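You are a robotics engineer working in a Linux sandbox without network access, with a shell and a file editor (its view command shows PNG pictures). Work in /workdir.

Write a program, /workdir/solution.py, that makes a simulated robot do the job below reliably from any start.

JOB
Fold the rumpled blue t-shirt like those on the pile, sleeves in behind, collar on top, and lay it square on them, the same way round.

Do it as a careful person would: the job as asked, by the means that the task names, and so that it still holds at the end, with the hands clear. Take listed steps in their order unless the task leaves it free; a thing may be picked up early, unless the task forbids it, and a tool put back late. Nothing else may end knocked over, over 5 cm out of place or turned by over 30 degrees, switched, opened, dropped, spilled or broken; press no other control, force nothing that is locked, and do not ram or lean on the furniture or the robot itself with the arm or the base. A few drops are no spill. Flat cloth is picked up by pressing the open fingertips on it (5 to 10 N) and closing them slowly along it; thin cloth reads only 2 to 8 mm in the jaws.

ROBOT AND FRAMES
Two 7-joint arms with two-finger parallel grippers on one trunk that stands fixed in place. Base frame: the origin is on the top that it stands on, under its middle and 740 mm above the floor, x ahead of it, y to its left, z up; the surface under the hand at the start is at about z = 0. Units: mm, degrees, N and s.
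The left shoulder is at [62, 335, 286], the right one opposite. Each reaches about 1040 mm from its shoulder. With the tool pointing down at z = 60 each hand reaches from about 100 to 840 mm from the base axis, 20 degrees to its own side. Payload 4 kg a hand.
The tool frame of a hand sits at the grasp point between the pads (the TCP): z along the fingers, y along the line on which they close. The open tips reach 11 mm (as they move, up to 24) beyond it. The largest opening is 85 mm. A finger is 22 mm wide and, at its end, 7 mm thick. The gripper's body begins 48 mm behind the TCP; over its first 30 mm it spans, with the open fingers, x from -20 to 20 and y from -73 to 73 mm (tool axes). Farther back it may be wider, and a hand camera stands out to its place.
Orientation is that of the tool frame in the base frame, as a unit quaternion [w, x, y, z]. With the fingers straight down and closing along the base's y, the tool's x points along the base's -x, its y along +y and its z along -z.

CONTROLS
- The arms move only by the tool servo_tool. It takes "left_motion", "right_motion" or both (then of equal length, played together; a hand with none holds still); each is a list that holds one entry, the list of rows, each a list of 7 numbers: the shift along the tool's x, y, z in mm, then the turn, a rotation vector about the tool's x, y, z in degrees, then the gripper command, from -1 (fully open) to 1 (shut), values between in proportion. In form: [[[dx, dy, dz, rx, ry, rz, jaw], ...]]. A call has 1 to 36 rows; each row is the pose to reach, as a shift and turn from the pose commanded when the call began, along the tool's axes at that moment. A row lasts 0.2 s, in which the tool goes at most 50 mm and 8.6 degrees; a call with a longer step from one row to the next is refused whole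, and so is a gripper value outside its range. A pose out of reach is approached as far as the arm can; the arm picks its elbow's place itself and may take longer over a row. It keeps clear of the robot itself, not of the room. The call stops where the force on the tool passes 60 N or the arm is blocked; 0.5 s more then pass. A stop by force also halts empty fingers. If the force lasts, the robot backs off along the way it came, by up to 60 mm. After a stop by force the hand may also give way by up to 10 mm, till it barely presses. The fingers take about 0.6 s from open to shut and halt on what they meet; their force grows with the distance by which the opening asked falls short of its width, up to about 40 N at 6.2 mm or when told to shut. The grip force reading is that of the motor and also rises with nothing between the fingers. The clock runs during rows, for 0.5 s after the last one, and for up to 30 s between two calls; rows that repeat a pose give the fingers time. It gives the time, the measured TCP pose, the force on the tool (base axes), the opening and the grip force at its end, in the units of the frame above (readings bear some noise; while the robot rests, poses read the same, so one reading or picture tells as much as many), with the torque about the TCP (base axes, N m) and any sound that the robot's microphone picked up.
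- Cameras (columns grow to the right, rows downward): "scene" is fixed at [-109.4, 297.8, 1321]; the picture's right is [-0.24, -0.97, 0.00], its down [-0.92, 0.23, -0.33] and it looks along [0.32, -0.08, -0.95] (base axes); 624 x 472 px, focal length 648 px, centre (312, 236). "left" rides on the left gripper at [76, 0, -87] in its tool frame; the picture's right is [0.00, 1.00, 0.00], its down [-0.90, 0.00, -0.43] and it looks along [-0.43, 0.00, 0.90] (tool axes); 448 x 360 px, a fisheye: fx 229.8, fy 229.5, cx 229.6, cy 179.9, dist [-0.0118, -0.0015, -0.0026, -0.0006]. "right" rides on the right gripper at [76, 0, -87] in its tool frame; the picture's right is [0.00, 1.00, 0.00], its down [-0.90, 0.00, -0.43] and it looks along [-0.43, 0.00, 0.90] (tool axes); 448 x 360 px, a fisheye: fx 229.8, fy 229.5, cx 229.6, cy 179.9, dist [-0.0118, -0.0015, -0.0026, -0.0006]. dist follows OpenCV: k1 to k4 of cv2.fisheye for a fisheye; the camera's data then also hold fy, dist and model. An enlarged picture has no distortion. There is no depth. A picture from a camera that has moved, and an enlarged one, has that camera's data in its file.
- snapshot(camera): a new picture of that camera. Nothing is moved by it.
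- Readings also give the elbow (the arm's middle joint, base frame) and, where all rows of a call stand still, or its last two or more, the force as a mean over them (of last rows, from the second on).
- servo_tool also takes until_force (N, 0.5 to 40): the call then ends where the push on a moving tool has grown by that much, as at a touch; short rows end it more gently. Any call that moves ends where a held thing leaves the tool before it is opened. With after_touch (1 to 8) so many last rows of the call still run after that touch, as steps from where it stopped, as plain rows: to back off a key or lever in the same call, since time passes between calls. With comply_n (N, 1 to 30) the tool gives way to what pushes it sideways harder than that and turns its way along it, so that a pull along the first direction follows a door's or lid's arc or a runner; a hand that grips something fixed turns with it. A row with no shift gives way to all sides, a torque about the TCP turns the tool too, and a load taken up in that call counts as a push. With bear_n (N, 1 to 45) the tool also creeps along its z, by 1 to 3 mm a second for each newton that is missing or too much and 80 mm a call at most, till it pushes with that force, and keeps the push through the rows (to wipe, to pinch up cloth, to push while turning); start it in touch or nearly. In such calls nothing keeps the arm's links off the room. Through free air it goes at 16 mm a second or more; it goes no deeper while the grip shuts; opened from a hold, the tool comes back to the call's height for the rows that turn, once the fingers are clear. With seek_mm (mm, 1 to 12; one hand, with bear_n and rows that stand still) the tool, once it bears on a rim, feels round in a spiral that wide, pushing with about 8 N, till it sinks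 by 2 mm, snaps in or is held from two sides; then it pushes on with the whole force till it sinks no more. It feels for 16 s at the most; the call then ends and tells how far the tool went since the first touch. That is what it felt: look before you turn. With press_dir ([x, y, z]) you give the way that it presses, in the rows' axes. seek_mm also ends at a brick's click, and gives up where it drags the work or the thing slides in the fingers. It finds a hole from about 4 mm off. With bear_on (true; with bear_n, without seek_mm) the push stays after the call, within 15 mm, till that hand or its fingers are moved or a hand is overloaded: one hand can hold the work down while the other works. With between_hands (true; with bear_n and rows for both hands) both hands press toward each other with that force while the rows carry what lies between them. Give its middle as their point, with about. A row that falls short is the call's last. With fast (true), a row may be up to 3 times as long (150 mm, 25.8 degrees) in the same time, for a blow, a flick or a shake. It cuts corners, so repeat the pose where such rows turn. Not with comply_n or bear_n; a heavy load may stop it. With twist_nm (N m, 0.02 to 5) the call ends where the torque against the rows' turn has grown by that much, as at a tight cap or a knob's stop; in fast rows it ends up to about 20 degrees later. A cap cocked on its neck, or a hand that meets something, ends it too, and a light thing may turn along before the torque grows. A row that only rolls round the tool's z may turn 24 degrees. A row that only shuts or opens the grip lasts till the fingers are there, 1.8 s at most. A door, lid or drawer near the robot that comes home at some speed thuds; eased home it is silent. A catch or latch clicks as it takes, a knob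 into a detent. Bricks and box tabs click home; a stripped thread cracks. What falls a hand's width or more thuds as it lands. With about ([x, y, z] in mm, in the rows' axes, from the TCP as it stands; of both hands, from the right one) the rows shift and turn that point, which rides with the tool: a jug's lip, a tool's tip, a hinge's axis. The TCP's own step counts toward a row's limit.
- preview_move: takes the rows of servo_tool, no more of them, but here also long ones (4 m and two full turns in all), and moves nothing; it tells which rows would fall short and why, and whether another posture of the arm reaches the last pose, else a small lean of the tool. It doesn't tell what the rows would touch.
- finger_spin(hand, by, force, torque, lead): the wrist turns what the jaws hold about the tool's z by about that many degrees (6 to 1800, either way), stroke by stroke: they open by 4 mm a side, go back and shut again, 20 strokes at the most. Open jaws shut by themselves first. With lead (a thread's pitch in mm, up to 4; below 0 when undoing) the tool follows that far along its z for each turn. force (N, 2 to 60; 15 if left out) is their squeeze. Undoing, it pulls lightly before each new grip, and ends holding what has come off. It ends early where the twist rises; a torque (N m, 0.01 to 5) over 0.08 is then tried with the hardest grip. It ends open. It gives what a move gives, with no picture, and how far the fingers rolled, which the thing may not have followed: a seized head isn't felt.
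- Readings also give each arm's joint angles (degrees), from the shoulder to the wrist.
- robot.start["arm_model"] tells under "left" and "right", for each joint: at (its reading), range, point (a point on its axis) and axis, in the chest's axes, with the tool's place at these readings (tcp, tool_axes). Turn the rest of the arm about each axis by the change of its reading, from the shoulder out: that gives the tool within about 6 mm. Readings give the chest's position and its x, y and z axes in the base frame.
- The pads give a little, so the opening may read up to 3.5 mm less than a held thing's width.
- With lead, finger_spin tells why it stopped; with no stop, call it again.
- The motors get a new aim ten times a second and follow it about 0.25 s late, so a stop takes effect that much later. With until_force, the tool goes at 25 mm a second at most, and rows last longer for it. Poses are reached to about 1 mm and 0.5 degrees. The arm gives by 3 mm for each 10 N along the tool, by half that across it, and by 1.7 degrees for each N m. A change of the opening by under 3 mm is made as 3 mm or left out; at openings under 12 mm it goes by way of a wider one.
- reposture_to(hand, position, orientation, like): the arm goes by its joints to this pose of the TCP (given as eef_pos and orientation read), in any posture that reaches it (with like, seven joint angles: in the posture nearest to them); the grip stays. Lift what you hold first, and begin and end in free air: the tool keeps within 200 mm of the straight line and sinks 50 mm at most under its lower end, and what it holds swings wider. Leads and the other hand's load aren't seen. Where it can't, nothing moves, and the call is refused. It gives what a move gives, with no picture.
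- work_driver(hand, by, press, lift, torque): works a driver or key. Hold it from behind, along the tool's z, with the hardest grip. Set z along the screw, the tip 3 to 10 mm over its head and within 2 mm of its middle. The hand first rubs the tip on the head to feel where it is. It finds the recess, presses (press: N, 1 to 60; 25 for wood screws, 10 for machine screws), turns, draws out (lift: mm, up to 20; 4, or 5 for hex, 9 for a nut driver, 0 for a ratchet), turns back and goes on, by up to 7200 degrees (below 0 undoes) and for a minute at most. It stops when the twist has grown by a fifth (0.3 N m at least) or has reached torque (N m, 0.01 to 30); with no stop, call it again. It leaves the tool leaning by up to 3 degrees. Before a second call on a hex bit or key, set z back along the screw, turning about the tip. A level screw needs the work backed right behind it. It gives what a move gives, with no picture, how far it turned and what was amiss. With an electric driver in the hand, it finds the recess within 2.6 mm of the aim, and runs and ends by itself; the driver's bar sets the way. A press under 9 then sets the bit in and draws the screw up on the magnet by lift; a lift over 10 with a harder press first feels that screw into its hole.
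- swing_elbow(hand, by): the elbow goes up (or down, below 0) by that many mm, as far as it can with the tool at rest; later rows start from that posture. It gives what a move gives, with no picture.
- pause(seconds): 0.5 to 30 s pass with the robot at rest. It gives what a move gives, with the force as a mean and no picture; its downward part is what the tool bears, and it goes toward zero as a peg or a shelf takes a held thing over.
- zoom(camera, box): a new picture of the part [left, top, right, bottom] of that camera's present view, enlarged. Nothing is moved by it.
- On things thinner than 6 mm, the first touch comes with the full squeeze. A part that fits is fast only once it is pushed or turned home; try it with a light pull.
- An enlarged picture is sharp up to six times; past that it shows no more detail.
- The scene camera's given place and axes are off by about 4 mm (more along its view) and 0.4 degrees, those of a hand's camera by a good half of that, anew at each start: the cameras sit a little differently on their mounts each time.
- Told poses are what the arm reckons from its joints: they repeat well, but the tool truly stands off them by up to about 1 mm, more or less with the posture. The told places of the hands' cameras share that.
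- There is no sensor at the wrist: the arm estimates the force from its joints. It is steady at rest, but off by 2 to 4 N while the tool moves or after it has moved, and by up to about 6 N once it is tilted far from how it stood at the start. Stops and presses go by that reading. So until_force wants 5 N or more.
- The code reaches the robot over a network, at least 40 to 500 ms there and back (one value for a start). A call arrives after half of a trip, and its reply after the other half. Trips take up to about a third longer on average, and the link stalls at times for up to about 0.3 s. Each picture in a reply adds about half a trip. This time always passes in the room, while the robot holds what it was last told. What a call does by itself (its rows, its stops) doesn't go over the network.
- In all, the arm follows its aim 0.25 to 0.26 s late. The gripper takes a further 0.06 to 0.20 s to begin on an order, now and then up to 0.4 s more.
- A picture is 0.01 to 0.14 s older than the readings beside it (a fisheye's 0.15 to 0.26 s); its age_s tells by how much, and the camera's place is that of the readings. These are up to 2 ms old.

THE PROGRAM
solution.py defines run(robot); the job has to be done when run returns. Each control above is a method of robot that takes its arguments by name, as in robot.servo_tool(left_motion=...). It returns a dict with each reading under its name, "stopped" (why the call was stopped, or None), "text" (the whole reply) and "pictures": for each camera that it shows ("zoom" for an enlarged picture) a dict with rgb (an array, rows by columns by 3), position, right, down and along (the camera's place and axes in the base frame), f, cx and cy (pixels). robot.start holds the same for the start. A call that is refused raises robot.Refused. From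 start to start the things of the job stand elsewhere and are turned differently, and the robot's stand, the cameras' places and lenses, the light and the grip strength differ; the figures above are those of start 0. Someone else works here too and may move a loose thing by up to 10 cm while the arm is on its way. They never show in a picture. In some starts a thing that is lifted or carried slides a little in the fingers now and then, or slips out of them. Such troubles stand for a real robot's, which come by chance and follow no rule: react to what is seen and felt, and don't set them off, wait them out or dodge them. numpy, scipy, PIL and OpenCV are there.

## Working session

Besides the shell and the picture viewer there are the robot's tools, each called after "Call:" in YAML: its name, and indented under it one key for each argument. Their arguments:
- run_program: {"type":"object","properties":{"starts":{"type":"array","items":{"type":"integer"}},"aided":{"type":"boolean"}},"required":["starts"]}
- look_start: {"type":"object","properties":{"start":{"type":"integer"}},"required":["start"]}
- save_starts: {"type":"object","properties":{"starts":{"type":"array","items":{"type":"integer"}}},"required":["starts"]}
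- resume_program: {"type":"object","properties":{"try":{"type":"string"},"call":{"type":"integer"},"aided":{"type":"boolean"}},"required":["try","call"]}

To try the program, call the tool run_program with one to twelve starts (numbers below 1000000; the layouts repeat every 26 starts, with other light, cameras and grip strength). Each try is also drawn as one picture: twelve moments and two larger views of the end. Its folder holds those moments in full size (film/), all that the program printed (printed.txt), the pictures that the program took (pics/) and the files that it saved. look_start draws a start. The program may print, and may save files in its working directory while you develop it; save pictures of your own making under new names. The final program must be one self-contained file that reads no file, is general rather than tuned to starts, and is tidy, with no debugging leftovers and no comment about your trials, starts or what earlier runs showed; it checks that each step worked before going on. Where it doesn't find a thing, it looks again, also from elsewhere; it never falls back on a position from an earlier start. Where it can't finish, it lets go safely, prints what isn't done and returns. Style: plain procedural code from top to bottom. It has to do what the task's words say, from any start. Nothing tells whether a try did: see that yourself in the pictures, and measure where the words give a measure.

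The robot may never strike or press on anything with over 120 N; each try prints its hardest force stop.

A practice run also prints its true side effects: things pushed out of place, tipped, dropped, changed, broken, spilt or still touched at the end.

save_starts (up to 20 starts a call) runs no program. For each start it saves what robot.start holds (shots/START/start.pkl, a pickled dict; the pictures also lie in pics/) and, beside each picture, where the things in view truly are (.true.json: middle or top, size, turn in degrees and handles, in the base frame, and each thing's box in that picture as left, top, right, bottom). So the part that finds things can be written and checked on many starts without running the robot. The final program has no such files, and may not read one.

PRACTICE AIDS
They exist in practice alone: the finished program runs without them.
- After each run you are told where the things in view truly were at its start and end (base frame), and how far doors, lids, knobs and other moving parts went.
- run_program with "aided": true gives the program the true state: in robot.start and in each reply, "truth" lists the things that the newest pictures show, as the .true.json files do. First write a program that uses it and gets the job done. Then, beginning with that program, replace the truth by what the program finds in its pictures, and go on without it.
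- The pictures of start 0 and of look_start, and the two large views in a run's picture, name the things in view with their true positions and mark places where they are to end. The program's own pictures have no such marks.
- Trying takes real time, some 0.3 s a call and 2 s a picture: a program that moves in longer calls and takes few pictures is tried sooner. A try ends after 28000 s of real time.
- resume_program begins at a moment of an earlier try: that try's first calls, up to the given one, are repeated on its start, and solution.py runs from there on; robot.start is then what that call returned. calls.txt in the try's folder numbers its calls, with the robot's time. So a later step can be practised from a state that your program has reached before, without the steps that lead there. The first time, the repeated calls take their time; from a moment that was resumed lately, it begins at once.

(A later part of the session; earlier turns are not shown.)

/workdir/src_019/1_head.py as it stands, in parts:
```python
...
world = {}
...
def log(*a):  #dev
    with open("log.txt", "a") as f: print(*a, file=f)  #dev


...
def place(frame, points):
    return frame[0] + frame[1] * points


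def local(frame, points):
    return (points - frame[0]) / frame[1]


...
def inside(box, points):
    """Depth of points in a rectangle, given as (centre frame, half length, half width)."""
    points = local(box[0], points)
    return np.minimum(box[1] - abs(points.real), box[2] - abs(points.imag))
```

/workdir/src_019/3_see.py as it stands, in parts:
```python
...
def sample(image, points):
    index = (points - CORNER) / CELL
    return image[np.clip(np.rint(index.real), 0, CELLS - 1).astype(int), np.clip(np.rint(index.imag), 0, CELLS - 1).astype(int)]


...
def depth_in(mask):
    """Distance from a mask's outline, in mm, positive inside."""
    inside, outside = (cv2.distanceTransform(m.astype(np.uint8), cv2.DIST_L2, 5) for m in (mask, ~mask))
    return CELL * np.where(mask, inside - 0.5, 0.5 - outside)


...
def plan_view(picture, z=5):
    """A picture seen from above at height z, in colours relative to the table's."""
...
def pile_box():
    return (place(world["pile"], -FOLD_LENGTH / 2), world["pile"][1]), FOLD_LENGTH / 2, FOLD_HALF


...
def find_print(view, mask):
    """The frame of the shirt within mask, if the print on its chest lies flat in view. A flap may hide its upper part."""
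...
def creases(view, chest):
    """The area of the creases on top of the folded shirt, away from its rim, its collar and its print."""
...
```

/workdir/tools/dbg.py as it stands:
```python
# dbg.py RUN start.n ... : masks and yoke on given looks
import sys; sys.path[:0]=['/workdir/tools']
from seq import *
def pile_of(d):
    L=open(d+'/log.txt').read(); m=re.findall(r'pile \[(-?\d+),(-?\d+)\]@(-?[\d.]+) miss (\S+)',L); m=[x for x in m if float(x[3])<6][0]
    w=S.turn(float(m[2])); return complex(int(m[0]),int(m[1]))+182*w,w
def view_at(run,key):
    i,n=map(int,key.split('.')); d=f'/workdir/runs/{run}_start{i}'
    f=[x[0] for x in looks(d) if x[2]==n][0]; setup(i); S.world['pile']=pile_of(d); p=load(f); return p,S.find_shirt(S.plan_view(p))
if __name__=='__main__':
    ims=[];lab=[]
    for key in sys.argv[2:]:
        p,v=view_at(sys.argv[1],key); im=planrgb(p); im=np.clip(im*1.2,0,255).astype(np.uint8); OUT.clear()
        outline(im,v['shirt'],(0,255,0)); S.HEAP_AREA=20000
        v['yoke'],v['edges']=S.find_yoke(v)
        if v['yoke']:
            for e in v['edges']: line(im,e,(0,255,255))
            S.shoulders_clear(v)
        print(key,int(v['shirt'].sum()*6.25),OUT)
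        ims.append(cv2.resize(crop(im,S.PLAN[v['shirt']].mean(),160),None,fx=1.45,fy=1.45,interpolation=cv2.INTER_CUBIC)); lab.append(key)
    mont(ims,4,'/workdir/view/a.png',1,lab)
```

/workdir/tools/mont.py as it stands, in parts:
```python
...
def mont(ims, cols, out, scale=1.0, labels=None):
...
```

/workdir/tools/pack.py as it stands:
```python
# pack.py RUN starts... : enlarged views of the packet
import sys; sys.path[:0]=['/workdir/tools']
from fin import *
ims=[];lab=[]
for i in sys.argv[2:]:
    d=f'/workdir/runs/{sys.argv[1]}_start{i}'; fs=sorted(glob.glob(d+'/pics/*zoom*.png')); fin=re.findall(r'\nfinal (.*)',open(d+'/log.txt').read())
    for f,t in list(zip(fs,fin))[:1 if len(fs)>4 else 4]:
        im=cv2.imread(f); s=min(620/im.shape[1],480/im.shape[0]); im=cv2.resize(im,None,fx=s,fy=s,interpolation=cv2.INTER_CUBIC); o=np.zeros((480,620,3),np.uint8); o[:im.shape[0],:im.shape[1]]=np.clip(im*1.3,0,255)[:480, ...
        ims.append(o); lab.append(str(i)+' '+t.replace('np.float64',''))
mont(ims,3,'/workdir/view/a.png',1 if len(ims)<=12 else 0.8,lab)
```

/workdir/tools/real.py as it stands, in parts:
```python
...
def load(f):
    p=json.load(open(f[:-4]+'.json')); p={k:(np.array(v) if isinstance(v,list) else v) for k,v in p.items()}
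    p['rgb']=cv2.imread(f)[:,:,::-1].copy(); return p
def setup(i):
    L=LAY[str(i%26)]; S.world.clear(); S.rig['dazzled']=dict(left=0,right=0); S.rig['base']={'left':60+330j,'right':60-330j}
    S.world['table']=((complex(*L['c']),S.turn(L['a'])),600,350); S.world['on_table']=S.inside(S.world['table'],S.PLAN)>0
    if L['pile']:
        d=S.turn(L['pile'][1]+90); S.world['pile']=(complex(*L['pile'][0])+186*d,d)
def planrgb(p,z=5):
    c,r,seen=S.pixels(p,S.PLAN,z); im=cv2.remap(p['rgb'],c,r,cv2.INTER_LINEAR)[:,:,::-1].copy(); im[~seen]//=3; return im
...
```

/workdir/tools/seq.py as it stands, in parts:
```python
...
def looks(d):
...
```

View /workdir/view/a.png

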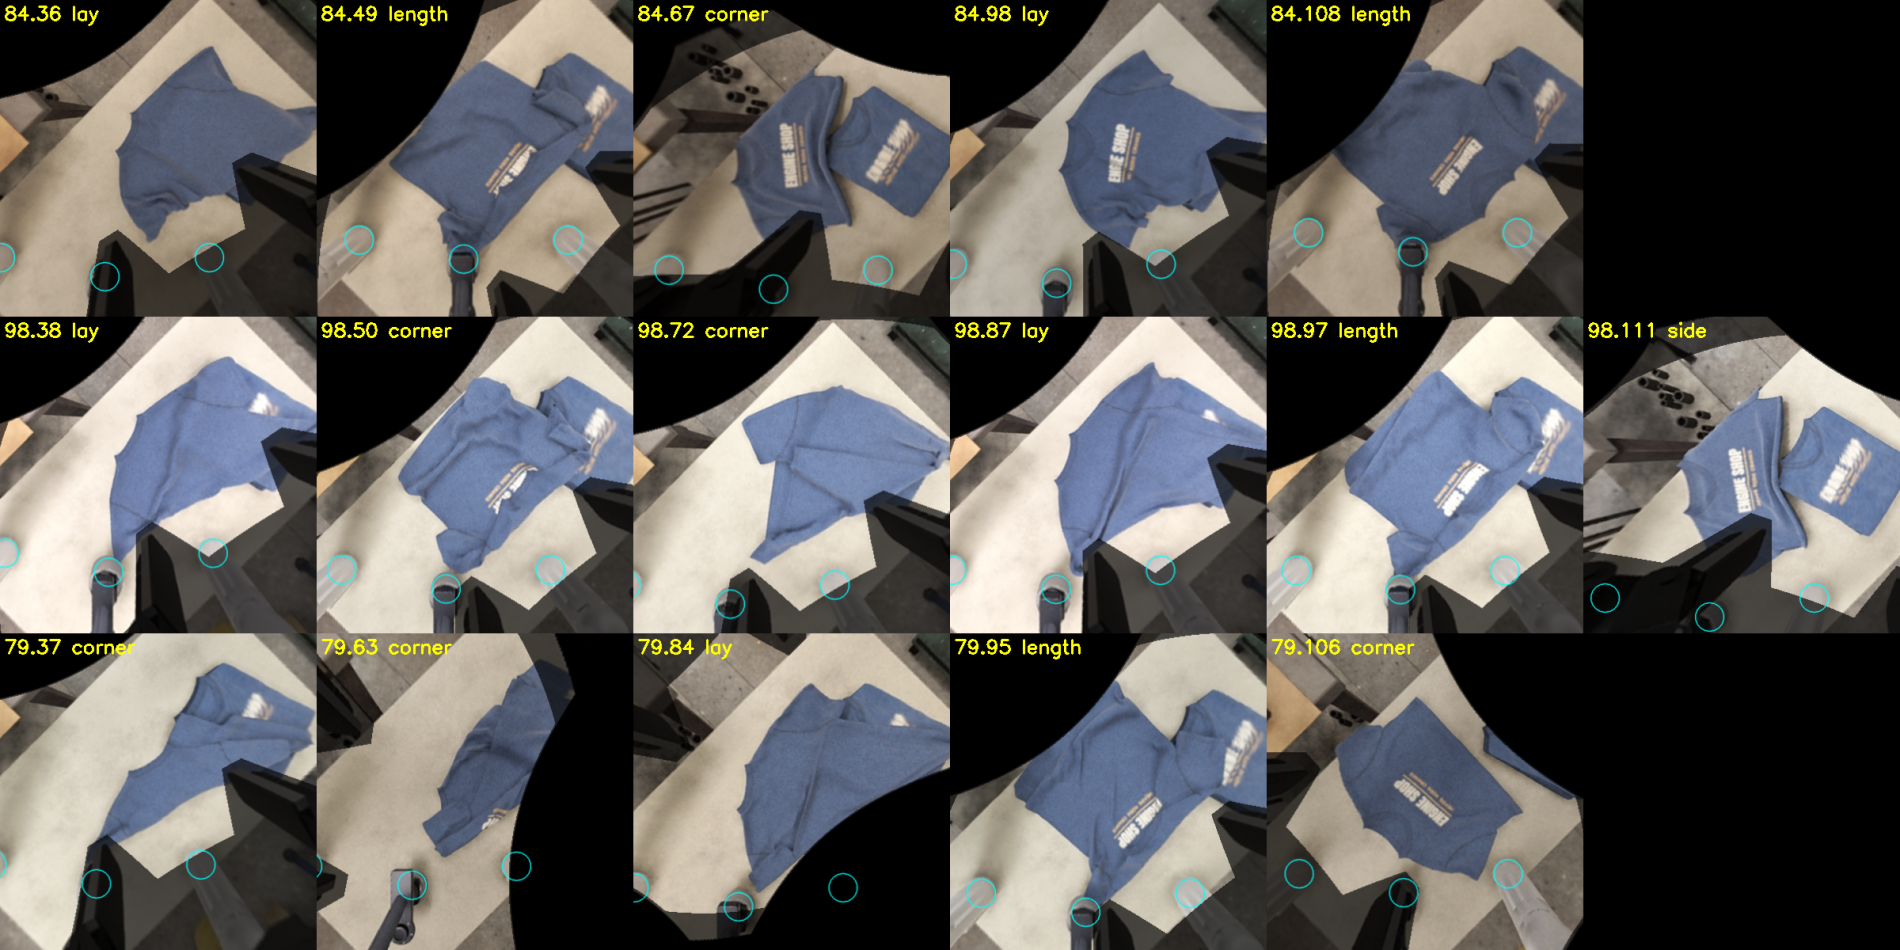

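```bash
cd /workdir && for s in 81 78 76 92; do echo "=== $s"; awk '/^side fold/{p=1} p{print; n++} n>22{exit}' runs/019_start$s/log.txt | sed 's/ real [0-9]*//; s/ f\[[-0-9,]*\]//g' | cut -c1-260; done; python3 - <<'E'
import pickle,glob
s=pickle.load(open(glob.glob('/workdir/shots/0/start.pkl')[0],'rb'))
print(s['arm_model']['left']['range'],s['arm_model']['right']['range'])
E
```

```text
=== 81
side fold [479,296]@47.2 1 left cost 31 [[305,327],[145,155]] to [-92,-304]@-53.9 [[-28,-140],[-166,50]]
  93 t 267.2  l[318,346,288] o54.0 J[-2,-5,2,115,0,70,-41] r[402,-31,290] o56.0 J[175,-48,88,86,48,94,82]
   OFF left [11,19,261] 4.1 ['right hand out of reach, approached as far as the arm can: row 25 (row 25: joint 1 at its end (1 is at the shoulder); short by 36.0 mm and 7.0 degrees)']
   OFF right [257,-186,263] 61.9 ['right hand out of reach, approached as far as the arm can: row 25 (row 25: joint 1 at its end (1 is at the shoulder); short by 36.0 mm and 7.0 degrees)']
  94 t 268.1  l[317,345,286] o54.0 J[-2,-5,2,116,0,70,-42] r[402,-30,290] o56.0 J[175,-46,91,86,46,92,84]
   OFF left [10,18,259] 4.1 ['right hand out of reach, approached as far as the arm can: row 1 (row 1: joint 1 at its end (1 is at the shoulder); short by 35.0 mm and 7.0 degrees)']
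   OFF right [257,-185,263] 62.1 ['right hand out of reach, approached as far as the arm can: row 1 (row 1: joint 1 at its end (1 is at the shoulder); short by 35.0 mm and 7.0 degrees)']
  95 t 268.9  l[314,342,280] o54.0 J[-1,-6,1,117,0,68,-43] r[402,-29,290] o52.7 J[175,-46,91,86,47,92,84]
   OFF left [8,15,253] 4.3 ['right hand out of reach, approached as far as the arm can: row 1 (row 1: joint 1 at its end (1 is at the shoulder); short by 104.0 mm and 21.0 degrees)']
   OFF right [256,-184,263] 61.5 ['right hand out of reach, approached as far as the arm can: row 1 (row 1: joint 1 at its end (1 is at the shoulder); short by 104.0 mm and 21.0 degrees)']
TROUBLE an arm has fallen short
  96 t 269.9  l[315,342,280] o50.0 J[-1,-6,1,117,0,68,-43] r[402,-29,290] o52.7 J[175,-46,91,86,47,92,84]
  97 t 271.4  l[314,341,335] o50.0 J[-1,-8,1,108,0,79,-43] r[402,-29,290] o52.7 J[175,-46,91,86,47,92,84]
  98 t 272.4  l[314,341,335] o50.0 J[-1,-8,1,108,0,79,-43] r[402,-29,290] o50.0 J[175,-46,91,86,47,92,84]
  99 t 273.6  l[314,341,335] o50.0 J[-1,-8,1,108,0,79,-43] r[403,-30,318] o50.0 J[175,-42,94,82,42,93,88]
   OFF right [1,0,-26] 0.5 ['right hand out of reach, approached as far as the arm can: row 2 (row 2: joint 1 at its end (1 is at the shoulder); short by 9.0 mm and 0.0 degrees)']
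  100 t 274.4  l[314,341,335] o50.0 J[-1,-8,1,108,0,79,-43] r[404,-30,328] o50.0 J[176,-41,94,80,42,94,89]
   OFF right [2,0,-17] 0.5 ['right hand out of reach, approached as far as the arm can: row 1 (row 1: joint 1 at its end (1 is at the shoulder); short by 17.0 mm and 1.0 degrees)']
  101 t 275.2  l[314,341,335] o50.0 J[-1,-8,1,108,0,79,-43] r[405,-30,337] o50.0 J[175,-39,97,79,39,93,92]
   OFF right [4,-1,-8] 1.2 ['right hand out of reach, approached as far as the arm can: row 1 (row 1: joint 1 at its end (1 is at the shoulder); short by 8.0 mm and 1.0 degrees)']
  102 t 276.6  l[327,363,350] o56.0 J[-3,-6,4,104,0,82,-36] r[404,-28,340] o56.0 J[176,-40,95,79,40,94,89]
   OFF left [-27,-137,-74] 13.2 ['right hand out of reach, approached as far as the arm can: row 1 (row 1: joint 1 at its end (1 is at the shoulder); short by 30.0 mm and 11.0 degrees)']
   OFF right [75,-165,-84] 73.4 ['right hand out of reach, approached as far as the arm can: row 1 (row 1: joint 1 at its end (1 is at the shoulder); short by 30.0 mm and 11.0 degrees)']
=== 78
side fold [530,252]@45.4 1 left cost 2 [[357,289],[194,124]] to [-114,-348]@-50.3 [[-60,-180],[-209,-1]]
  83 t 261.4  l[358,288,28] o50.4 J[2,33,-8,133,16,15,-69] r[192,123,26] o49.6 J[51,50,-36,100,41,44,117]
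  84 t 268.9  l[360,287,29] o6.0 J[2,32,-7,134,16,14,-69] r[193,125,28] o3.6 J[51,50,-37,100,41,44,117]
  85 t 272.6  l[498,149,556] o5.2 J[13,16,-15,45,5,102,-71] r[324,-20,552] o3.6 J[18,-7,-44,78,23,78,163]
   OFF left [3,-1,-5] 1.0 []
   OFF right [3,0,-4] 0.4 []
  86 t 274.1  l[505,155,555] o5.2 J[12,16,-15,45,5,102,-70] r[317,-26,551] o3.6 J[19,-8,-43,79,21,78,164]
taut 250 from 231, grips 232
  87 t 282.8  l[-134,-254,571] o4.8 J[55,14,-59,76,1,40,-59] r[-297,-89,584] o3.6 J[22,-23,-72,56,-43,105,14]
   OFF left [-1,2,-4] 0.7 []
  88 t 283.9  l[-134,-256,574] o4.8 J[55,14,-59,75,1,40,-59] r[-297,-90,584] o3.6 J[22,-23,-72,56,-43,105,14]
  89 snap left
  90 snap right
   turns [112,127,127]
  91 t 288.7  l[-216,-328,421] o4.3 J[83,31,-44,70,22,39,-76] r[-394,-159,417] o3.6 J[14,-35,-100,60,-38,104,1]
   OFF left [-146,-129,334] 36.9 ['left hand out of reach, approached as far as the arm can: row 8 (row 8: the arm would meet the other arm; short by 17.0 mm and 2.0 degrees)']
   OFF right [-161,-146,329] 4.1 ['left hand out of reach, approached as far as the arm can: row 8 (row 8: the arm would meet the other arm; short by 17.0 mm and 2.0 degrees)']
  92 t 294.4  l[-70,-203,86] o36.0 J[81,45,-33,94,30,39,-78] r[-230,-10,90] o36.4 J[-8,-46,-115,112,-55,51,51]
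   OFF right [2,4,2] 0.2 []
   turns [114,227,127]
  93 t 296.5  l[-64,-193,223] o36.0 J[76,33,-41,88,24,55,-73] r[-230,-15,224] o36.4 J[-3,-38,-106,96,-36,73,35]
  94 t 301.5  l[307,-67,422] o36.0 J[56,22,-4,58,2,100,-79] r[71,-155,424] o36.8 J[22,45,-145,99,28,117,37]
  95 t 307.6  l[403,433,420] o78.0 J[0,6,19,80,-2,94,-9] r[-56,-549,422] o76.0 J[-175,46,-133,92,36,117,-49]
=== 76
side fold [271,13]@124.4 1 left cost 21 [[212,-164],[341,-353]] to [-287,22]@-118.7 [[-101,50],[8,250]]
  65 t 189.3  l[211,-167,68] o49.3 J[51,50,-39,88,36,54,134] r[341,-352,67] o49.3 J[-12,24,-9,135,10,21,-62]
  66 t 190.5  l[212,-166,28] o49.3 J[52,54,-36,90,39,50,132] r[342,-352,27] o49.3 J[-8,32,-5,137,12,12,-64]
  67 t 197.9  l[213,-168,28] o6.3 J[52,54,-36,90,39,49,132] r[343,-352,28] o6.6 J[-9,32,-5,137,12,12,-63]
  68 t 201.3  l[363,-46,545] o5.9 J[33,-3,-37,86,37,61,157] r[500,-239,557] o5.9 J[2,12,-15,48,4,102,-70]
   OFF left [2,1,-8] 0.8 []
   OFF right [-1,2,-4] 0.1 []
  69 t 202.6 stopped in row 3 (left hand): the force on the tool changed by as much as was asked; the commanded pose now lies on the row's line, as far along as the tool got l[360,-43,545] o5.6 J[34,-2,-38,85,39,64,157] r[503,-243,554] o5.9 J[2,13,-15,48,5,103
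   OFF left [4,-6,-1] 0.5 ["stopped in row 3 (left hand): the force on the tool changed by as much as was asked; the commanded pose now lies on the row's line, as far along as the tool got"]
   OFF right [-4,6,1] 0.2 ["stopped in row 3 (left hand): the force on the tool changed by as much as was asked; the commanded pose now lies on the row's line, as far along as the tool got"]
taut 228 from 223, grips 228
  70 t 211.2  l[-210,105,584] o4.5 J[31,-19,-64,58,-32,111,7] r[-98,281,576] o4.5 J[57,14,-59,75,16,39,-53]
  71 t 212.8  l[-210,105,584] o4.5 J[31,-19,-64,58,-32,111,7] r[-98,281,576] o4.5 J[57,14,-59,75,16,39,-53]
  72 snap left
  73 snap right
   steered 5 ['[8,-13]', '[-28,15]']
  74 t 222.2  l[-128,66,87] o36.0 J[3,-41,-112,130,-45,34,34] r[-15,251,87] o36.0 J[83,42,-28,102,65,27,-54]
  75 t 224.3  l[-133,74,223] o36.0 J[10,-28,-94,114,-26,65,25] r[-15,229,224] o36.0 J[65,34,-52,93,42,48,-28]
  76 t 228.4  l[82,148,424] o36.4 J[20,46,-144,98,28,117,36] r[298,71,425] o36.0 J[43,24,-29,58,12,100,-39]
  77 t 233.9  l[-52,546,424] o77.3 J[-175,45,-134,92,35,117,-44] r[414,-415,425] o75.9 J[-17,7,-3,77,0,96,-6]
   OFF left [144,171,0] 76.3 ['left hand out of reach, approached as far as the arm can: row 22 (row 22: joint 1, 6 at its end (1 is at the shoulder); short by 28.0 mm and 9.0 degrees)']
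   OFF right [59,85,1] 10.8 ['left hand out of reach, approached as far as the arm can: row 22 (row 22: joint 1, 6 at its end (1 is at the shoulder); short by 28.0 mm and 9.0 degrees)']
  78 t 234.7  l[-53,546,424] o77.3 J[-175,45,-134,92,35,118,-44] r[414,-415,424] o75.9 J[-16,7,-3,78,0,95,-6]
=== 92
side fold [219,269]@138.3 1 left cost 41 [[217,71],[381,-76]] to [-55,-281]@-35.8 [[-73,-84],[-252,45]]
   turns [444,459,486]
   turns [444,472,459]
   turns [444,472,459]
   turns [444,472,459]
  67 t 196.7  l[218,71,26] o50.0 J[44,35,-20,133,39,18,-56] r[379,-72,27] o50.8 J[34,42,-21,114,49,37,46]
   turns [444,459,459]
   turns [444,459,459]
   turns [444,459,459]
  68 t 200.6  l[219,70,28] o4.3 J[43,34,-20,133,39,18,-56] r[380,-70,29] o4.7 J[33,42,-22,114,48,37,47]
hem missed 4.3
  69 t 203.0  l[218,71,26] o50.0 J[44,35,-20,133,39,18,-56] r[380,-70,29] o4.7 J[33,42,-22,114,48,37,47]
  70 t 205.3  l[228,61,27] o50.4 J[43,35,-20,131,38,19,-54] r[380,-71,29] o4.7 J[34,42,-21,114,49,37,46]
  71 t 208.5  l[229,60,28] o6.5 J[43,35,-21,130,37,20,-54] r[380,-71,29] o4.7 J[33,42,-21,114,49,37,46]
   turns [615,630,646]
   steered 115 ['[10,-8]', '[9,-8]']
  72 t 213.5  l[358,212,557] o6.5 J[8,-5,-11,66,-1,103,22] r[508,65,553] o4.3 J[25,29,-43,33,26,94,88]
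   OFF left [2,0,-4] 0.7 []
   OFF right [-1,-2,-6] 0.2 []
  73 t 215.3 stopped in row 3 (left hand): the force on the tool changed by as much as was asked; the commanded pose now lies on the row's line, as far along as the tool got l[351,217,557] o6.5 J[8,-6,-11,67,-2,103,23] r[513,60,556] o4.3 J[25,29,-43,32,26,94,8
   OFF left [2,-2,0] 0.3 ["stopped in row 3 (left hand): the force on the tool changed by as much as was asked; the commanded pose now lies on the row's line, as far along as the tool got"]
   OFF right [-4,4,1] 0.5 ["stopped in row 3 (left hand): the force on the tool changed by as much as was asked; the commanded pose now lies on the row's line, as far along as the tool got"]
taut 215 from 204, grips 205
[[-175.0, 175.0], [-126.0, 126.0], [-175.0, 175.0], [2.0, 145.0], [-175.0, 175.0], [-117.0, 117.0], [-175.0, 175.0]] [[-175.0, 175.0], [-126.0, 126.0], [-175.0, 175.0], [2.0, 145.0], [-175.0, 175.0], [-117.0, 117.0], [-175.0, 175.0]]
```

```bash
cd /workdir && for s in 81; do echo "=== $s"; grep -B14 "^side fold" runs/019_start$s/log.txt | sed 's/ real [0-9]*//; s/ f\[[-0-9,]*\]//g' | cut -c1-200; done; sed -n '/^TROUBLE/,$p' runs/019_start81/log.txt | grep -v OFF | sed 's/ real [0-9]*//; s/ f\[[-0-9,]*\]//g' | cut -c1-200 | sed -n 8,24p; echo; grep -B12 -m1 "^TROUBLE" runs/019_start95/log.txt | sed 's/ real [0-9]*//; s/ f\[[-0-9,]*\]//g' | cut -c1-220; grep -c "joint 1" runs/01[6-9]_start*/log.txt | grep -v ":0"
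```

```text
=== 81
   OFF right [2,-3,-4] 0.3 []
  86 t 249.3  l[97,194,43] o36.0 J[53,38,-29,139,26,35,-63] r[422,-96,44] o36.0 J[13,45,-38,110,52,45,53]
  87 t 251.7  l[100,181,224] o36.0 J[28,-20,-30,135,-11,62,-10] r[418,-93,224] o36.0 J[-4,32,-57,96,28,68,78]
  88 t 254.1  l[354,500,425] o85.1 J[-14,3,17,82,-1,95,1] r[430,113,423] o84.8 J[57,36,19,35,-12,103,5]
  89 snap right
yoke [480,290]@45.4 miss 1.5 next 8.0 filled 1.00 dip 15 chord 142 [[-18,-140],[-31,139]] [-182,10]
print [477,301]@46.2 140 0.91
  90 snap scene
expected doubled [468,304]@47.5 ('[-2,-19]', -2) ('[4,-9]', -1)
ends [347,347,348,347,349,351,350,352,351,352,352,353,354,354,0,0,0,355,353,354]
lengths 352 skew 1.4 [238,240]
  91 t 260.3  l[354,500,425] o85.1 J[-14,3,17,82,-1,95,1] r[-196,-373,424] o84.8 J[-83,-24,54,93,20,101,-31]
  92 snap right
pile [-198,-160]@-53.9 miss 4.7 0.23
side fold [479,296]@47.2 1 left cost 31 [[305,327],[145,155]] to [-92,-304]@-53.9 [[-28,-140],[-166,50]]
  102 t 276.6  l[327,363,350] o56.0 J[-3,-6,4,104,0,82,-36] r[404,-28,340] o56.0 J[176,-40,95,79,40,94,89]
  103 t 277.9  l[338,388,365] o61.9 J[-4,-4,7,100,1,84,-29] r[404,-27,341] o61.9 J[175,-40,94,79,40,94,88]
  104 t 280.2  l[406,531,424] o61.9 J[-32,12,-2,71,0,97,0] r[404,-27,341] o61.9 J[175,-40,94,79,40,94,88]
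  105 t 290.1  l[406,531,424] o61.9 J[-32,12,-2,71,0,97,0] r[406,-530,424] o61.9 J[-31,12,-2,72,0,96,0]
  106 t 293.5  l[354,500,424] o84.8 J[-32,4,-2,82,0,95,0] r[333,137,426] o84.8 J[48,35,-34,40,20,106,20]
  107 snap right
PILE MOVED
  108 t 299.5  l[354,500,423] o84.8 J[-32,3,-2,82,0,94,0] r[-275,-387,426] o84.8 J[-116,4,61,82,-3,96,-24]
  109 snap right
pile [-203,-157]@-53.9 miss 4.5 0.24
yoke [480,287]@45.5 miss 1.2 next 7.7 filled 1.00 dip 16 chord 142 [[-18,-140],[-30,139]] [-182,9]
print [478,298]@45.8 140 0.92
  110 snap scene
  111 t 305.7  l[354,500,423] o84.8 J[-32,3,-2,82,0,94,0] r[406,-529,424] o84.8 J[-33,12,-4,72,1,96,-1]
   clear [9.4 1.2] 1.0
   sleeve 1 7.2 hem 7.0
   sleeve -1 8.4 hem 7.0

spread left [162,-334]@-168.0 -1 cost 5
  29 t 87.8  l[398,34,580] o4.0 J[24,14,-29,44,10,105,-5] r[507,-536,538] o4.8 J[-176,-34,-84,42,-57,118,22]
   OFF left [10,-33,-3] 0.7 ['right hand out of reach, approached as far as the arm can: row 11 (row 11: joint 1, 6 at its end (1 is at the shoulder); short by 56.0 mm and 8.0 degrees)']
   OFF right [-21,61,-44] 8.9 ['right hand out of reach, approached as far as the arm can: row 11 (row 11: joint 1, 6 at its end (1 is at the shoulder); short by 56.0 mm and 8.0 degrees)']
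  30 t 88.9  l[395,38,583] o4.0 J[23,12,-28,45,9,104,-5] r[509,-540,544] o4.8 J[-175,-34,-80,42,-60,117,24]
   OFF left [6,-29,0] 1.0 ['right hand out of reach, approached as far as the arm can: row 1 (row 1: joint 1, 6 at its end (1 is at the shoulder); short by 48.0 mm and 6.0 degrees)']
   OFF right [-18,57,-38] 6.8 ['right hand out of reach, approached as far as the arm can: row 1 (row 1: joint 1, 6 at its end (1 is at the shoulder); short by 48.0 mm and 6.0 degrees)']
  31 t 90.1  l[391,54,582] o4.0 J[20,10,-28,47,8,104,-3] r[509,-542,547] o4.8 J[-175,-32,-85,42,-55,115,23]
   OFF left [3,-14,-1] 0.5 ['right hand out of reach, approached as far as the arm can: row 1 (row 1: joint 1 at its end (1 is at the shoulder); short by 56.0 mm and 6.0 degrees)']
   OFF right [-18,55,-35] 6.2 ['right hand out of reach, approached as far as the arm can: row 1 (row 1: joint 1 at its end (1 is at the shoulder); short by 56.0 mm and 6.0 degrees)']
  32 t 91.2  l[389,67,583] o4.0 J[18,9,-28,49,6,104,-1] r[510,-543,548] o4.8 J[-176,-33,-83,41,-58,116,23]
   OFF right [-17,53,-34] 6.3 ['right hand out of reach, approached as far as the arm can: row 1 (row 1: joint 1, 6 at its end (1 is at the shoulder); short by 66.0 mm and 6.0 degrees)']
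TROUBLE an arm has fallen short
runs/017_start47/log.txt:2
runs/019_start76/log.txt:6
runs/019_start78/log.txt:4
runs/019_start81/log.txt:13
runs/019_start95/log.txt:7
```

```bash
cd /workdir && grep -B42 -m1 "^TROUBLE" runs/019_start95/log.txt | grep -v OFF | sed 's/ real [0-9]*//; s/ f\[[-0-9,]*\]//g' | cut -c1-150 | head -30; python3 - <<'E'
import re,glob
out={'trail':[], 'spread':[],'tip':[]}
for f in sorted(glob.glob('/workdir/runs/01[89]_start*/log.txt')):
    last=None
    for l in open(f):
        m=re.findall(r'J\[([-\d,]+)\]',l)
        if len(m)==2: last=[list(map(int,x.split(','))) for x in m]
        for k in out:
            if l.startswith(k) and last and max(abs(j[2]) for j in last)>55: out[k].append((f.split('/')[3][1:3]+'.'+f.split('start')[1].split('/')[0], l.split()[1] if k!='tip' else '', [j[:3] for j in last]))
for k,v in out.items():
    print(k,len(v))
    for x in v: print('  ',x)
E
```

```text
  11 snap left
  12 snap right
table [270,-180]@90.0 [595,375] bench [-470,-610]@180.0 [400,335]
  13 t 29.4  l[378,214,424] o85.2 J[0,4,-22,81,1,95,-1] r[354,-500,424] o85.2 J[-31,4,0,81,0,95,0]
  14 snap left
pile [372,176]@-169.3 miss 3.9 0.28
weighed {'left': 0, 'right': 37} {(1, 'left'): 0, (1, 'right'): 1232, (-1, 'left'): 64, (-1, 'right'): 2225} {1: 33, -1: 0} {1: 36, -1: 0}
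  15 t 33.9  l[355,501,424] o85.2 J[-27,4,4,81,0,95,1] r[356,-382,424] o85.2 J[-20,-2,-10,87,0,95,0]
  16 snap right
yoke [392,-250]@72.9 miss 9.9 next 12.2 filled 0.91 dip 2 chord 99 [[-27,-118],[-41,108]] 0
  17 snap scene
heap right [383,-358]
  18 t 40.3  l[355,501,424] o85.2 J[-27,4,4,81,0,95,1] r[383,-358,96] o8.8 J[-15,23,-13,126,10,32,-10]
trail right [354,-66]@-103.0 cost 83
  19 t 41.7  l[355,501,424] o85.2 J[-27,4,4,81,0,95,1] r[383,-359,223] o8.4 J[-19,9,-16,114,3,58,-3]
  20 t 49.0  l[318,181,425] o85.2 J[5,-1,-24,86,-1,95,-28] r[258,-485,234] o8.0 J[-27,-3,11,124,0,59,80]
  21 snap left
tail top 520 landing 88
tip [315,-165] hang 456
  22 t 53.3  l[311,-166,29] o50.8 J[44,57,-35,81,37,54,14] r[258,-485,234] o8.0 J[-27,-3,11,124,0,59,80]
  23 t 60.9  l[313,-167,26] o4.4 J[44,57,-35,82,37,53,13] r[258,-485,234] o8.0 J[-27,-3,11,124,0,59,80]
  24 t 62.9  l[313,-167,220] o4.4 J[43,43,-41,68,27,77,22] r[252,-514,354] o84.8 J[-28,-7,14,104,2,82,83]
trail left [388,-258]@129.5 cost 63
  25 t 70.6  l[117,74,504] o4.0 J[26,-11,-36,78,-9,105,-3] r[260,-498,424] o84.8 J[-67,-7,-22,91,-3,95,35]
  26 snap right
tail top 790 landing 2
tip [341,-271] hang 789
  27 t 74.5  l[117,74,504] o4.0 J[26,-11,-36,78,-9,105,-3] r[341,-272,26] o50.0 J[-130,-47,-118,135,-70,44,14]
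  28 t 82.8  l[117,74,504] o4.0 J[26,-11,-36,78,-9,105,-3] r[341,-273,24] o5.2 J[-130,-48,-118,135,-71,44,15]
spread left [162,-334]@-168.0 -1 cost 5
trail 5
   ('18.52', 'left', [[40, -15, 26], [38, 8, -56]])
   ('18.52', 'left', [[66, -20, 38], [40, 13, -56]])
   ('18.52', 'left', [[79, -24, 41], [41, 15, -57]])
   ('18.52', 'left', [[89, -27, 42], [41, 16, -57]])
   ('18.58', 'right', [[19, -11, -59], [44, 50, -18]])
spread 1
   ('19.95', 'left', [[26, -11, -36], [-130, -48, -118]])
tip 3
   ('18.52', '', [[37, 6, 77], [22, -8, -12]])
   ('18.58', '', [[19, -11, -59], [-15, -1, -14]])
   ('19.84', '', [[24, -9, -58], [-17, -2, -16]])
```

```bash
cd /workdir && python3 tools/pack.py 019 76 95 101 83 78 92 77 2>&1 | tail -3; grep -h -B4 "^final" runs/019_start77/log.txt runs/019_start76/log.txt runs/019_start83/log.txt | cut -c1-170
```

```text
   past 1 wall 0 [-35,-24,-17,-5,-5,-10,-11,-12,-13,-14,-11,-7,-5,3,-2,-7,-16,-24]
   past 1j wall 0 [-46,-17,-6,0,1,-1,-1,2,1,1,-1,-1,-2,-3,-2,-4,-5,-5,-7,-8,-8,-9,-11]
   past -1 wall 0 [-34,-2,-5,-10,-9,-10,-6,-7,-7,-9,-7,-6,-8,-8,-9,-11,-11,-12]
   past (-0-1j) wall 0 [-58,-9,-2,-1,1,2,3,4,5,5,5,3,4,2,0,-1,-2,4,9,9,4,-7,-28]
final ('[18,10]', np.float64(3.3)) past 11 sticks 7 creases 106
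--
   past 1 wall 0 [-23,-20,-17,-2,-11,-13,-13,-15,-14,-13,-11,-10,-8,3,-6,-10,-12,-15]
   past 1j wall 0 [-49,5,6,4,4,5,5,2,4,5,6,7,7,5,5,3,4,6,9,9,10,7,5]
   past -1 wall 0 [-16,-18,-10,-9,-8,-5,-5,-5,-4,-6,-4,-3,-3,-3,0,-2,-7,-10]
   past (-0-1j) wall 2 [-30,-3,-3,-5,-5,-5,-4,-4,-4,-6,-6,-4,-3,-2,-2,-1,-1,-1,0,-3,-2,-2,-8]
final ('[7,-9]', np.float64(-1.4)) past 10 sticks 5 creases 6
--
   past 1 wall 0 [-60,-22,-10,-10,3,-5,-8,-8,-10,-10,-8,-8,-6,-1,-16,-23,-28,-36]
   past 1j wall 0 [-60,-45,-3,5,4,7,4,2,2,2,-1,-1,-1,-1,-1,-4,-4,-4,-4,-4,-4,-7,-7]
   past -1 wall 0 [-14,5,3,3,0,-2,-10,-14,-10,-8,-3,2,7,9,12,12,-3,-23]
   past (-0-1j) wall 0 [-31,-16,-9,-6,-6,-9,-6,-7,-7,-7,-9,-9,-9,-12,-15,-15,-12,-12,-12,-10,-13,-15,-23]
final ('[-1,6]', np.float64(2.7)) past 12 sticks 9 creases 787
```

View /workdir/view/a.png

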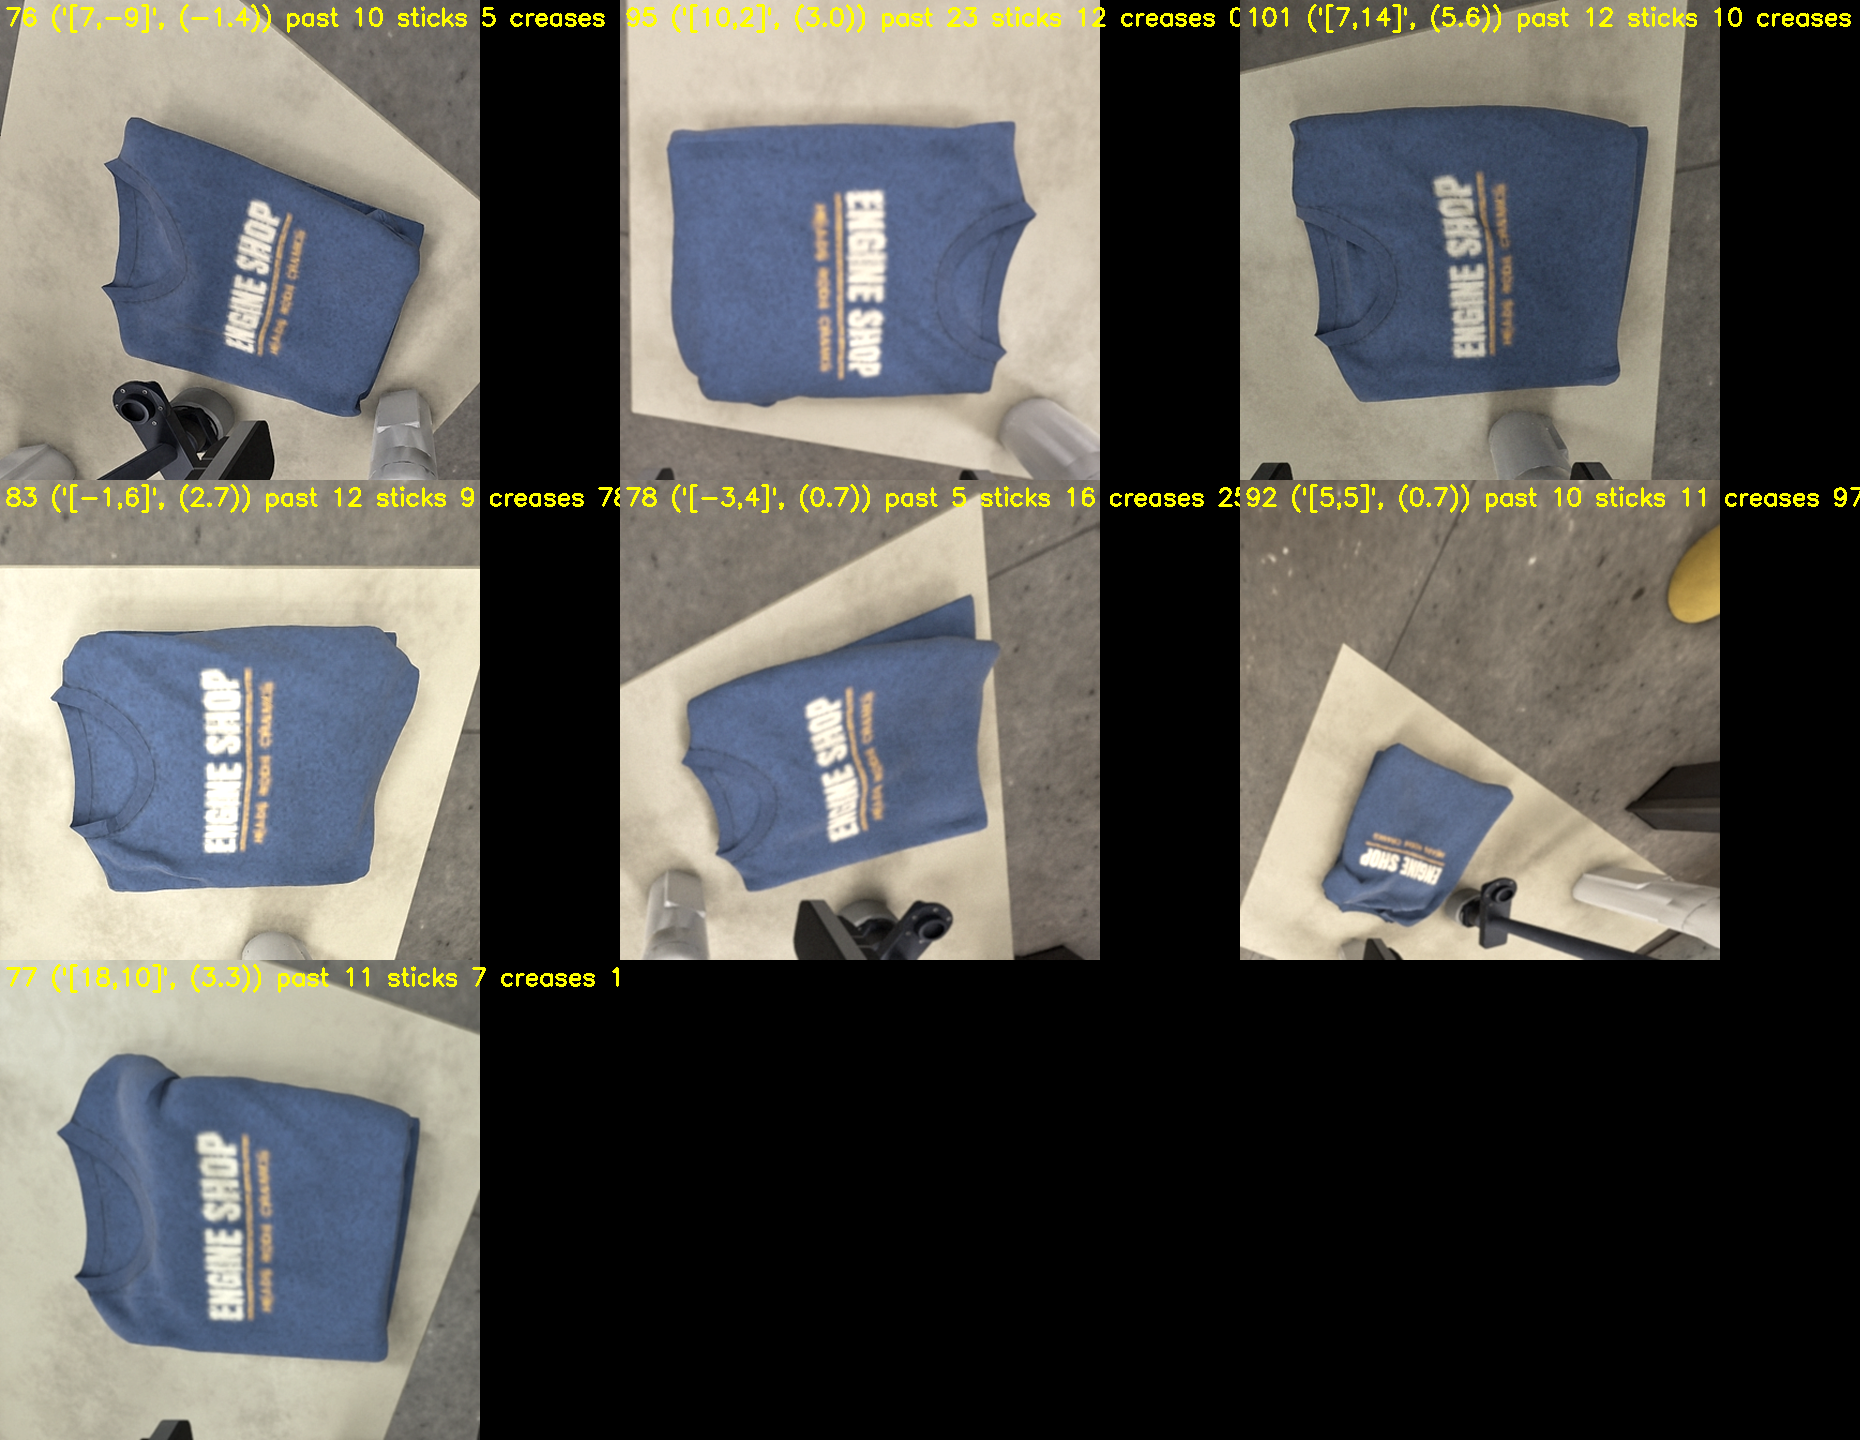

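```bash
cd /workdir && cat tools/fin.py; ls tools; grep -c "^final" runs/01[1-9]_start*/log.txt | grep -v ":0" | tr '\n' ' '
```

```text
# fin.py RUN starts... : the doubled shirt in its own frame and the packet in the pile's frame, 1 px = 1 mm
import sys; sys.path[:0]=['/workdir/tools']
from seq import *
def framed(p,frame,z,half=300,top=110,bot=490):
    P=S.place(frame,(top-np.arange(top+bot))[:,None]+1j*(half-np.arange(2*half)))
    c,r,seen=S.pixels(p,P,z); im=cv2.remap(np.ascontiguousarray(p['rgb'][...,::-1]),c,r,cv2.INTER_CUBIC)
    im=np.clip(im*1.35,0,255).astype(np.uint8); im[~seen]//=2
    q=lambda a:(int(half-a.imag),int(top-a.real))
    o=np.r_[S.top_edge(np.linspace(-143,143,41)),-364+143j,-364-143j]
    for a in np.r_[o,np.arange(-364,-30,12)+143j,np.arange(-364,-30,12)-143j,-364+1j*np.arange(-143,143,12)]: cv2.circle(im,q(a),1,(0,255,255),-1)
    return im
def frames(d,key):
    return [(complex(int(m[1]),int(m[2])),S.turn(float(m[3]))) for m in re.finditer(key+r' \[(-?\d+),(-?\d+)\]@(-?[\d.]+)',open(d+'/log.txt').read())]
if __name__=='__main__':
    ims=[];lab=[]
    for i in sys.argv[2:]:
        d=f'/workdir/runs/{sys.argv[1]}_start{i}'; Ls=looks(d); F={'length':frames(d,'length fold'),'side':frames(d,'side fold')}; pl=frames(d,'\npile')[-1]
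        for w in('length','side','final'):
            f=[x for x in Ls if x[1]==w]
            if not f: ims.append(np.zeros((600,600,3),np.uint8)); lab.append(''); continue
            ims.append(framed(load(f[-1][0]),F[w][-1] if w in F else (pl[0]+182*pl[1],pl[1]),60 if w=='final' else 6)); lab.append(f'{i} {w}')
    mont(ims,3 if len(ims)<=9 else 6,'/workdir/view/a.png',1 if len(ims)<=9 else 0.55,lab)
cloth.py
dbg.py
ed.py
fake.py
feas.py
fin.py
flat.py
geo.py
hang.py
kin.py
land.py
lanes.py
lay.py
layouts.json
layouts.py
lg.sh
looks.py
mock.py
mont.py
opn.py
pack.py
piles.json
plans.py
prints.json
prints.py
prints2.py
real.py
seq.py
smooth.py
spr.py
spr2.py
surv.py
tails.py
yk.py
yk2.py
runs/011_start10/log.txt:1 runs/011_start17/log.txt:1 runs/011_start2/log.txt:1 runs/016_start12/log.txt:1 runs/016_start21/log.txt:1 runs/016_start4/log.txt:1 runs/016_start7/log.txt:1 runs/016_start9/log.txt:1 runs/017_start26/log.txt:1 runs/017_start27/log.txt:1 runs/017_start29/log.txt:2 runs/017_start31/log.txt:1 runs/017_start35/log.txt:40 runs/017_start47/log.txt:1 runs/017_start49/log.txt:2 runs/017_start80/log.txt:1 runs/017_start88/log.txt:1 runs/018_start33/log.txt:1 runs/018_start34/log.txt:1 runs/018_start38/log.txt:1 runs/018_start55/log.txt:1 runs/018_start58/log.txt:1 runs/018_start61/log.txt:1 runs/018_start65/log.txt:2 runs/019_start101/log.txt:1 runs/019_start76/log.txt:1 runs/019_start77/log.txt:1 runs/019_start78/log.txt:1 runs/019_start83/log.txt:1 runs/019_start92/log.txt:1 runs/019_start95/log.txt:1 
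```

```bash
cd /workdir && cat tools/smooth.py
```

```text
import sys; sys.path[:0]=['/workdir/tools']
from fin import *
from dbg import pile_of
from scipy import ndimage
ims=[];lab=[]
for run in sys.argv[1:]:
  for d in sorted(glob.glob(f'/workdir/runs/{run}_start*')):
    i=int(d.split('start')[1])
    for f,w,n in [x for x in looks(d) if x[1]=='final' and x[0]][:2]:
        setup(i); S.world['pile']=pile_of(d); p=load(f); v=S.plan_view(p,56)
        ch=S.find_print(v,S.inside(S.pile_box(),S.PLAN)>-40)
        if not ch: continue
        P=S.place(ch,(40-2.5*np.arange(180))[:,None]+1j*(200-2.5*np.arange(160)))
        L=np.log(np.maximum(v['blue'],0.02))
        g=abs(ndimage.gaussian_filter(L,1.0)-ndimage.gaussian_filter(L,3))
        q=S.local(ch,S.PLAN)
        face=(S.depth_in(v['cloth'])>22)&(S.inside(S.pile_box(),S.PLAN)>5)&~((abs(q.real+192)<62)&(abs(q.imag)<125))&(abs(q+5)>118)&(q.real<-70)
        a=[int((g[face]>t).sum()*6.25) for t in(0.04,0.06,0.09)]
        rgb=planrgb(p,56); im=S.sample(rgb,P); im=np.clip(im*1.3,0,255).astype(np.uint8)
        gm=np.clip(S.sample(g,P)*2000,0,255).astype(np.uint8); gm=np.dstack([gm,gm,gm]); gm[~S.sample(face,P),0]=150
        ims.append(cv2.resize(np.hstack([im,gm]),None,fx=1.48,fy=1.48,interpolation=cv2.INTER_CUBIC)); lab.append(f'{i}.{n} {a}')
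mont(ims,4,'/workdir/view/a.png',1,lab)
```

```bash
cd /workdir && cat > tools/smooth2.py <<'E'
import sys; sys.path[:0]=['/workdir/tools']
from fin import *
from dbg import pile_of
from scipy import ndimage
ims=[];lab=[]
for run in sys.argv[1:]:
  for d in sorted(glob.glob(f'/workdir/runs/{run}_start*')):
    if d.endswith('png'): continue
    i=int(d.split('start')[1])
    for f,w,n in [x for x in looks(d) if x[1]=='final' and x[0]][:2]:
        setup(i); S.world['pile']=pile_of(d); p=load(f); v=S.plan_view(p,56)
        ch=S.find_print(v,S.inside(S.pile_box(),S.PLAN)>-40)
        if not ch: continue
        P=S.place(ch,(40-2.5*np.arange(180))[:,None]+1j*(200-2.5*np.arange(160)))
        L=ndimage.gaussian_filter(np.log(np.maximum(v['blue'],0.02)),1.5)
        q=S.local(ch,S.PLAN)
        face=(S.depth_in(v['cloth'])>22)&(S.inside(S.pile_box(),S.PLAN)>12)&(S.inside(((-192,1),56,120),q)<0)&(abs(q+5)>100)
        A=np.c_[np.ones(face.sum()),q[face].real,q[face].imag]
        c=np.linalg.lstsq(A,L[face],rcond=None)[0]
        g=L-(c[0]+c[1]*q.real+c[2]*q.imag)
        a=[int((abs(g[face])>t).sum()*6.25) for t in(0.1,0.15,0.22)]
        rgb=planrgb(p,56); im=S.sample(rgb,P); im=np.clip(im*1.3,0,255).astype(np.uint8)
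        gm=np.clip(128+S.sample(g,P)*500,0,255).astype(np.uint8); gm=np.dstack([gm,gm,gm]); gm[~S.sample(face,P)]=(90,40,0)
        ims.append(cv2.resize(np.hstack([im,gm]),None,fx=1.48,fy=1.48,interpolation=cv2.INTER_CUBIC)); lab.append(f'{i}.{n} {int(S.creases(v,ch))} {a}')
mont(ims,4,'/workdir/view/a.png',1,lab)
E
python3 tools/smooth2.py 016 017 018 019 2>&1 | tail -3
```

```text
(no output)
```

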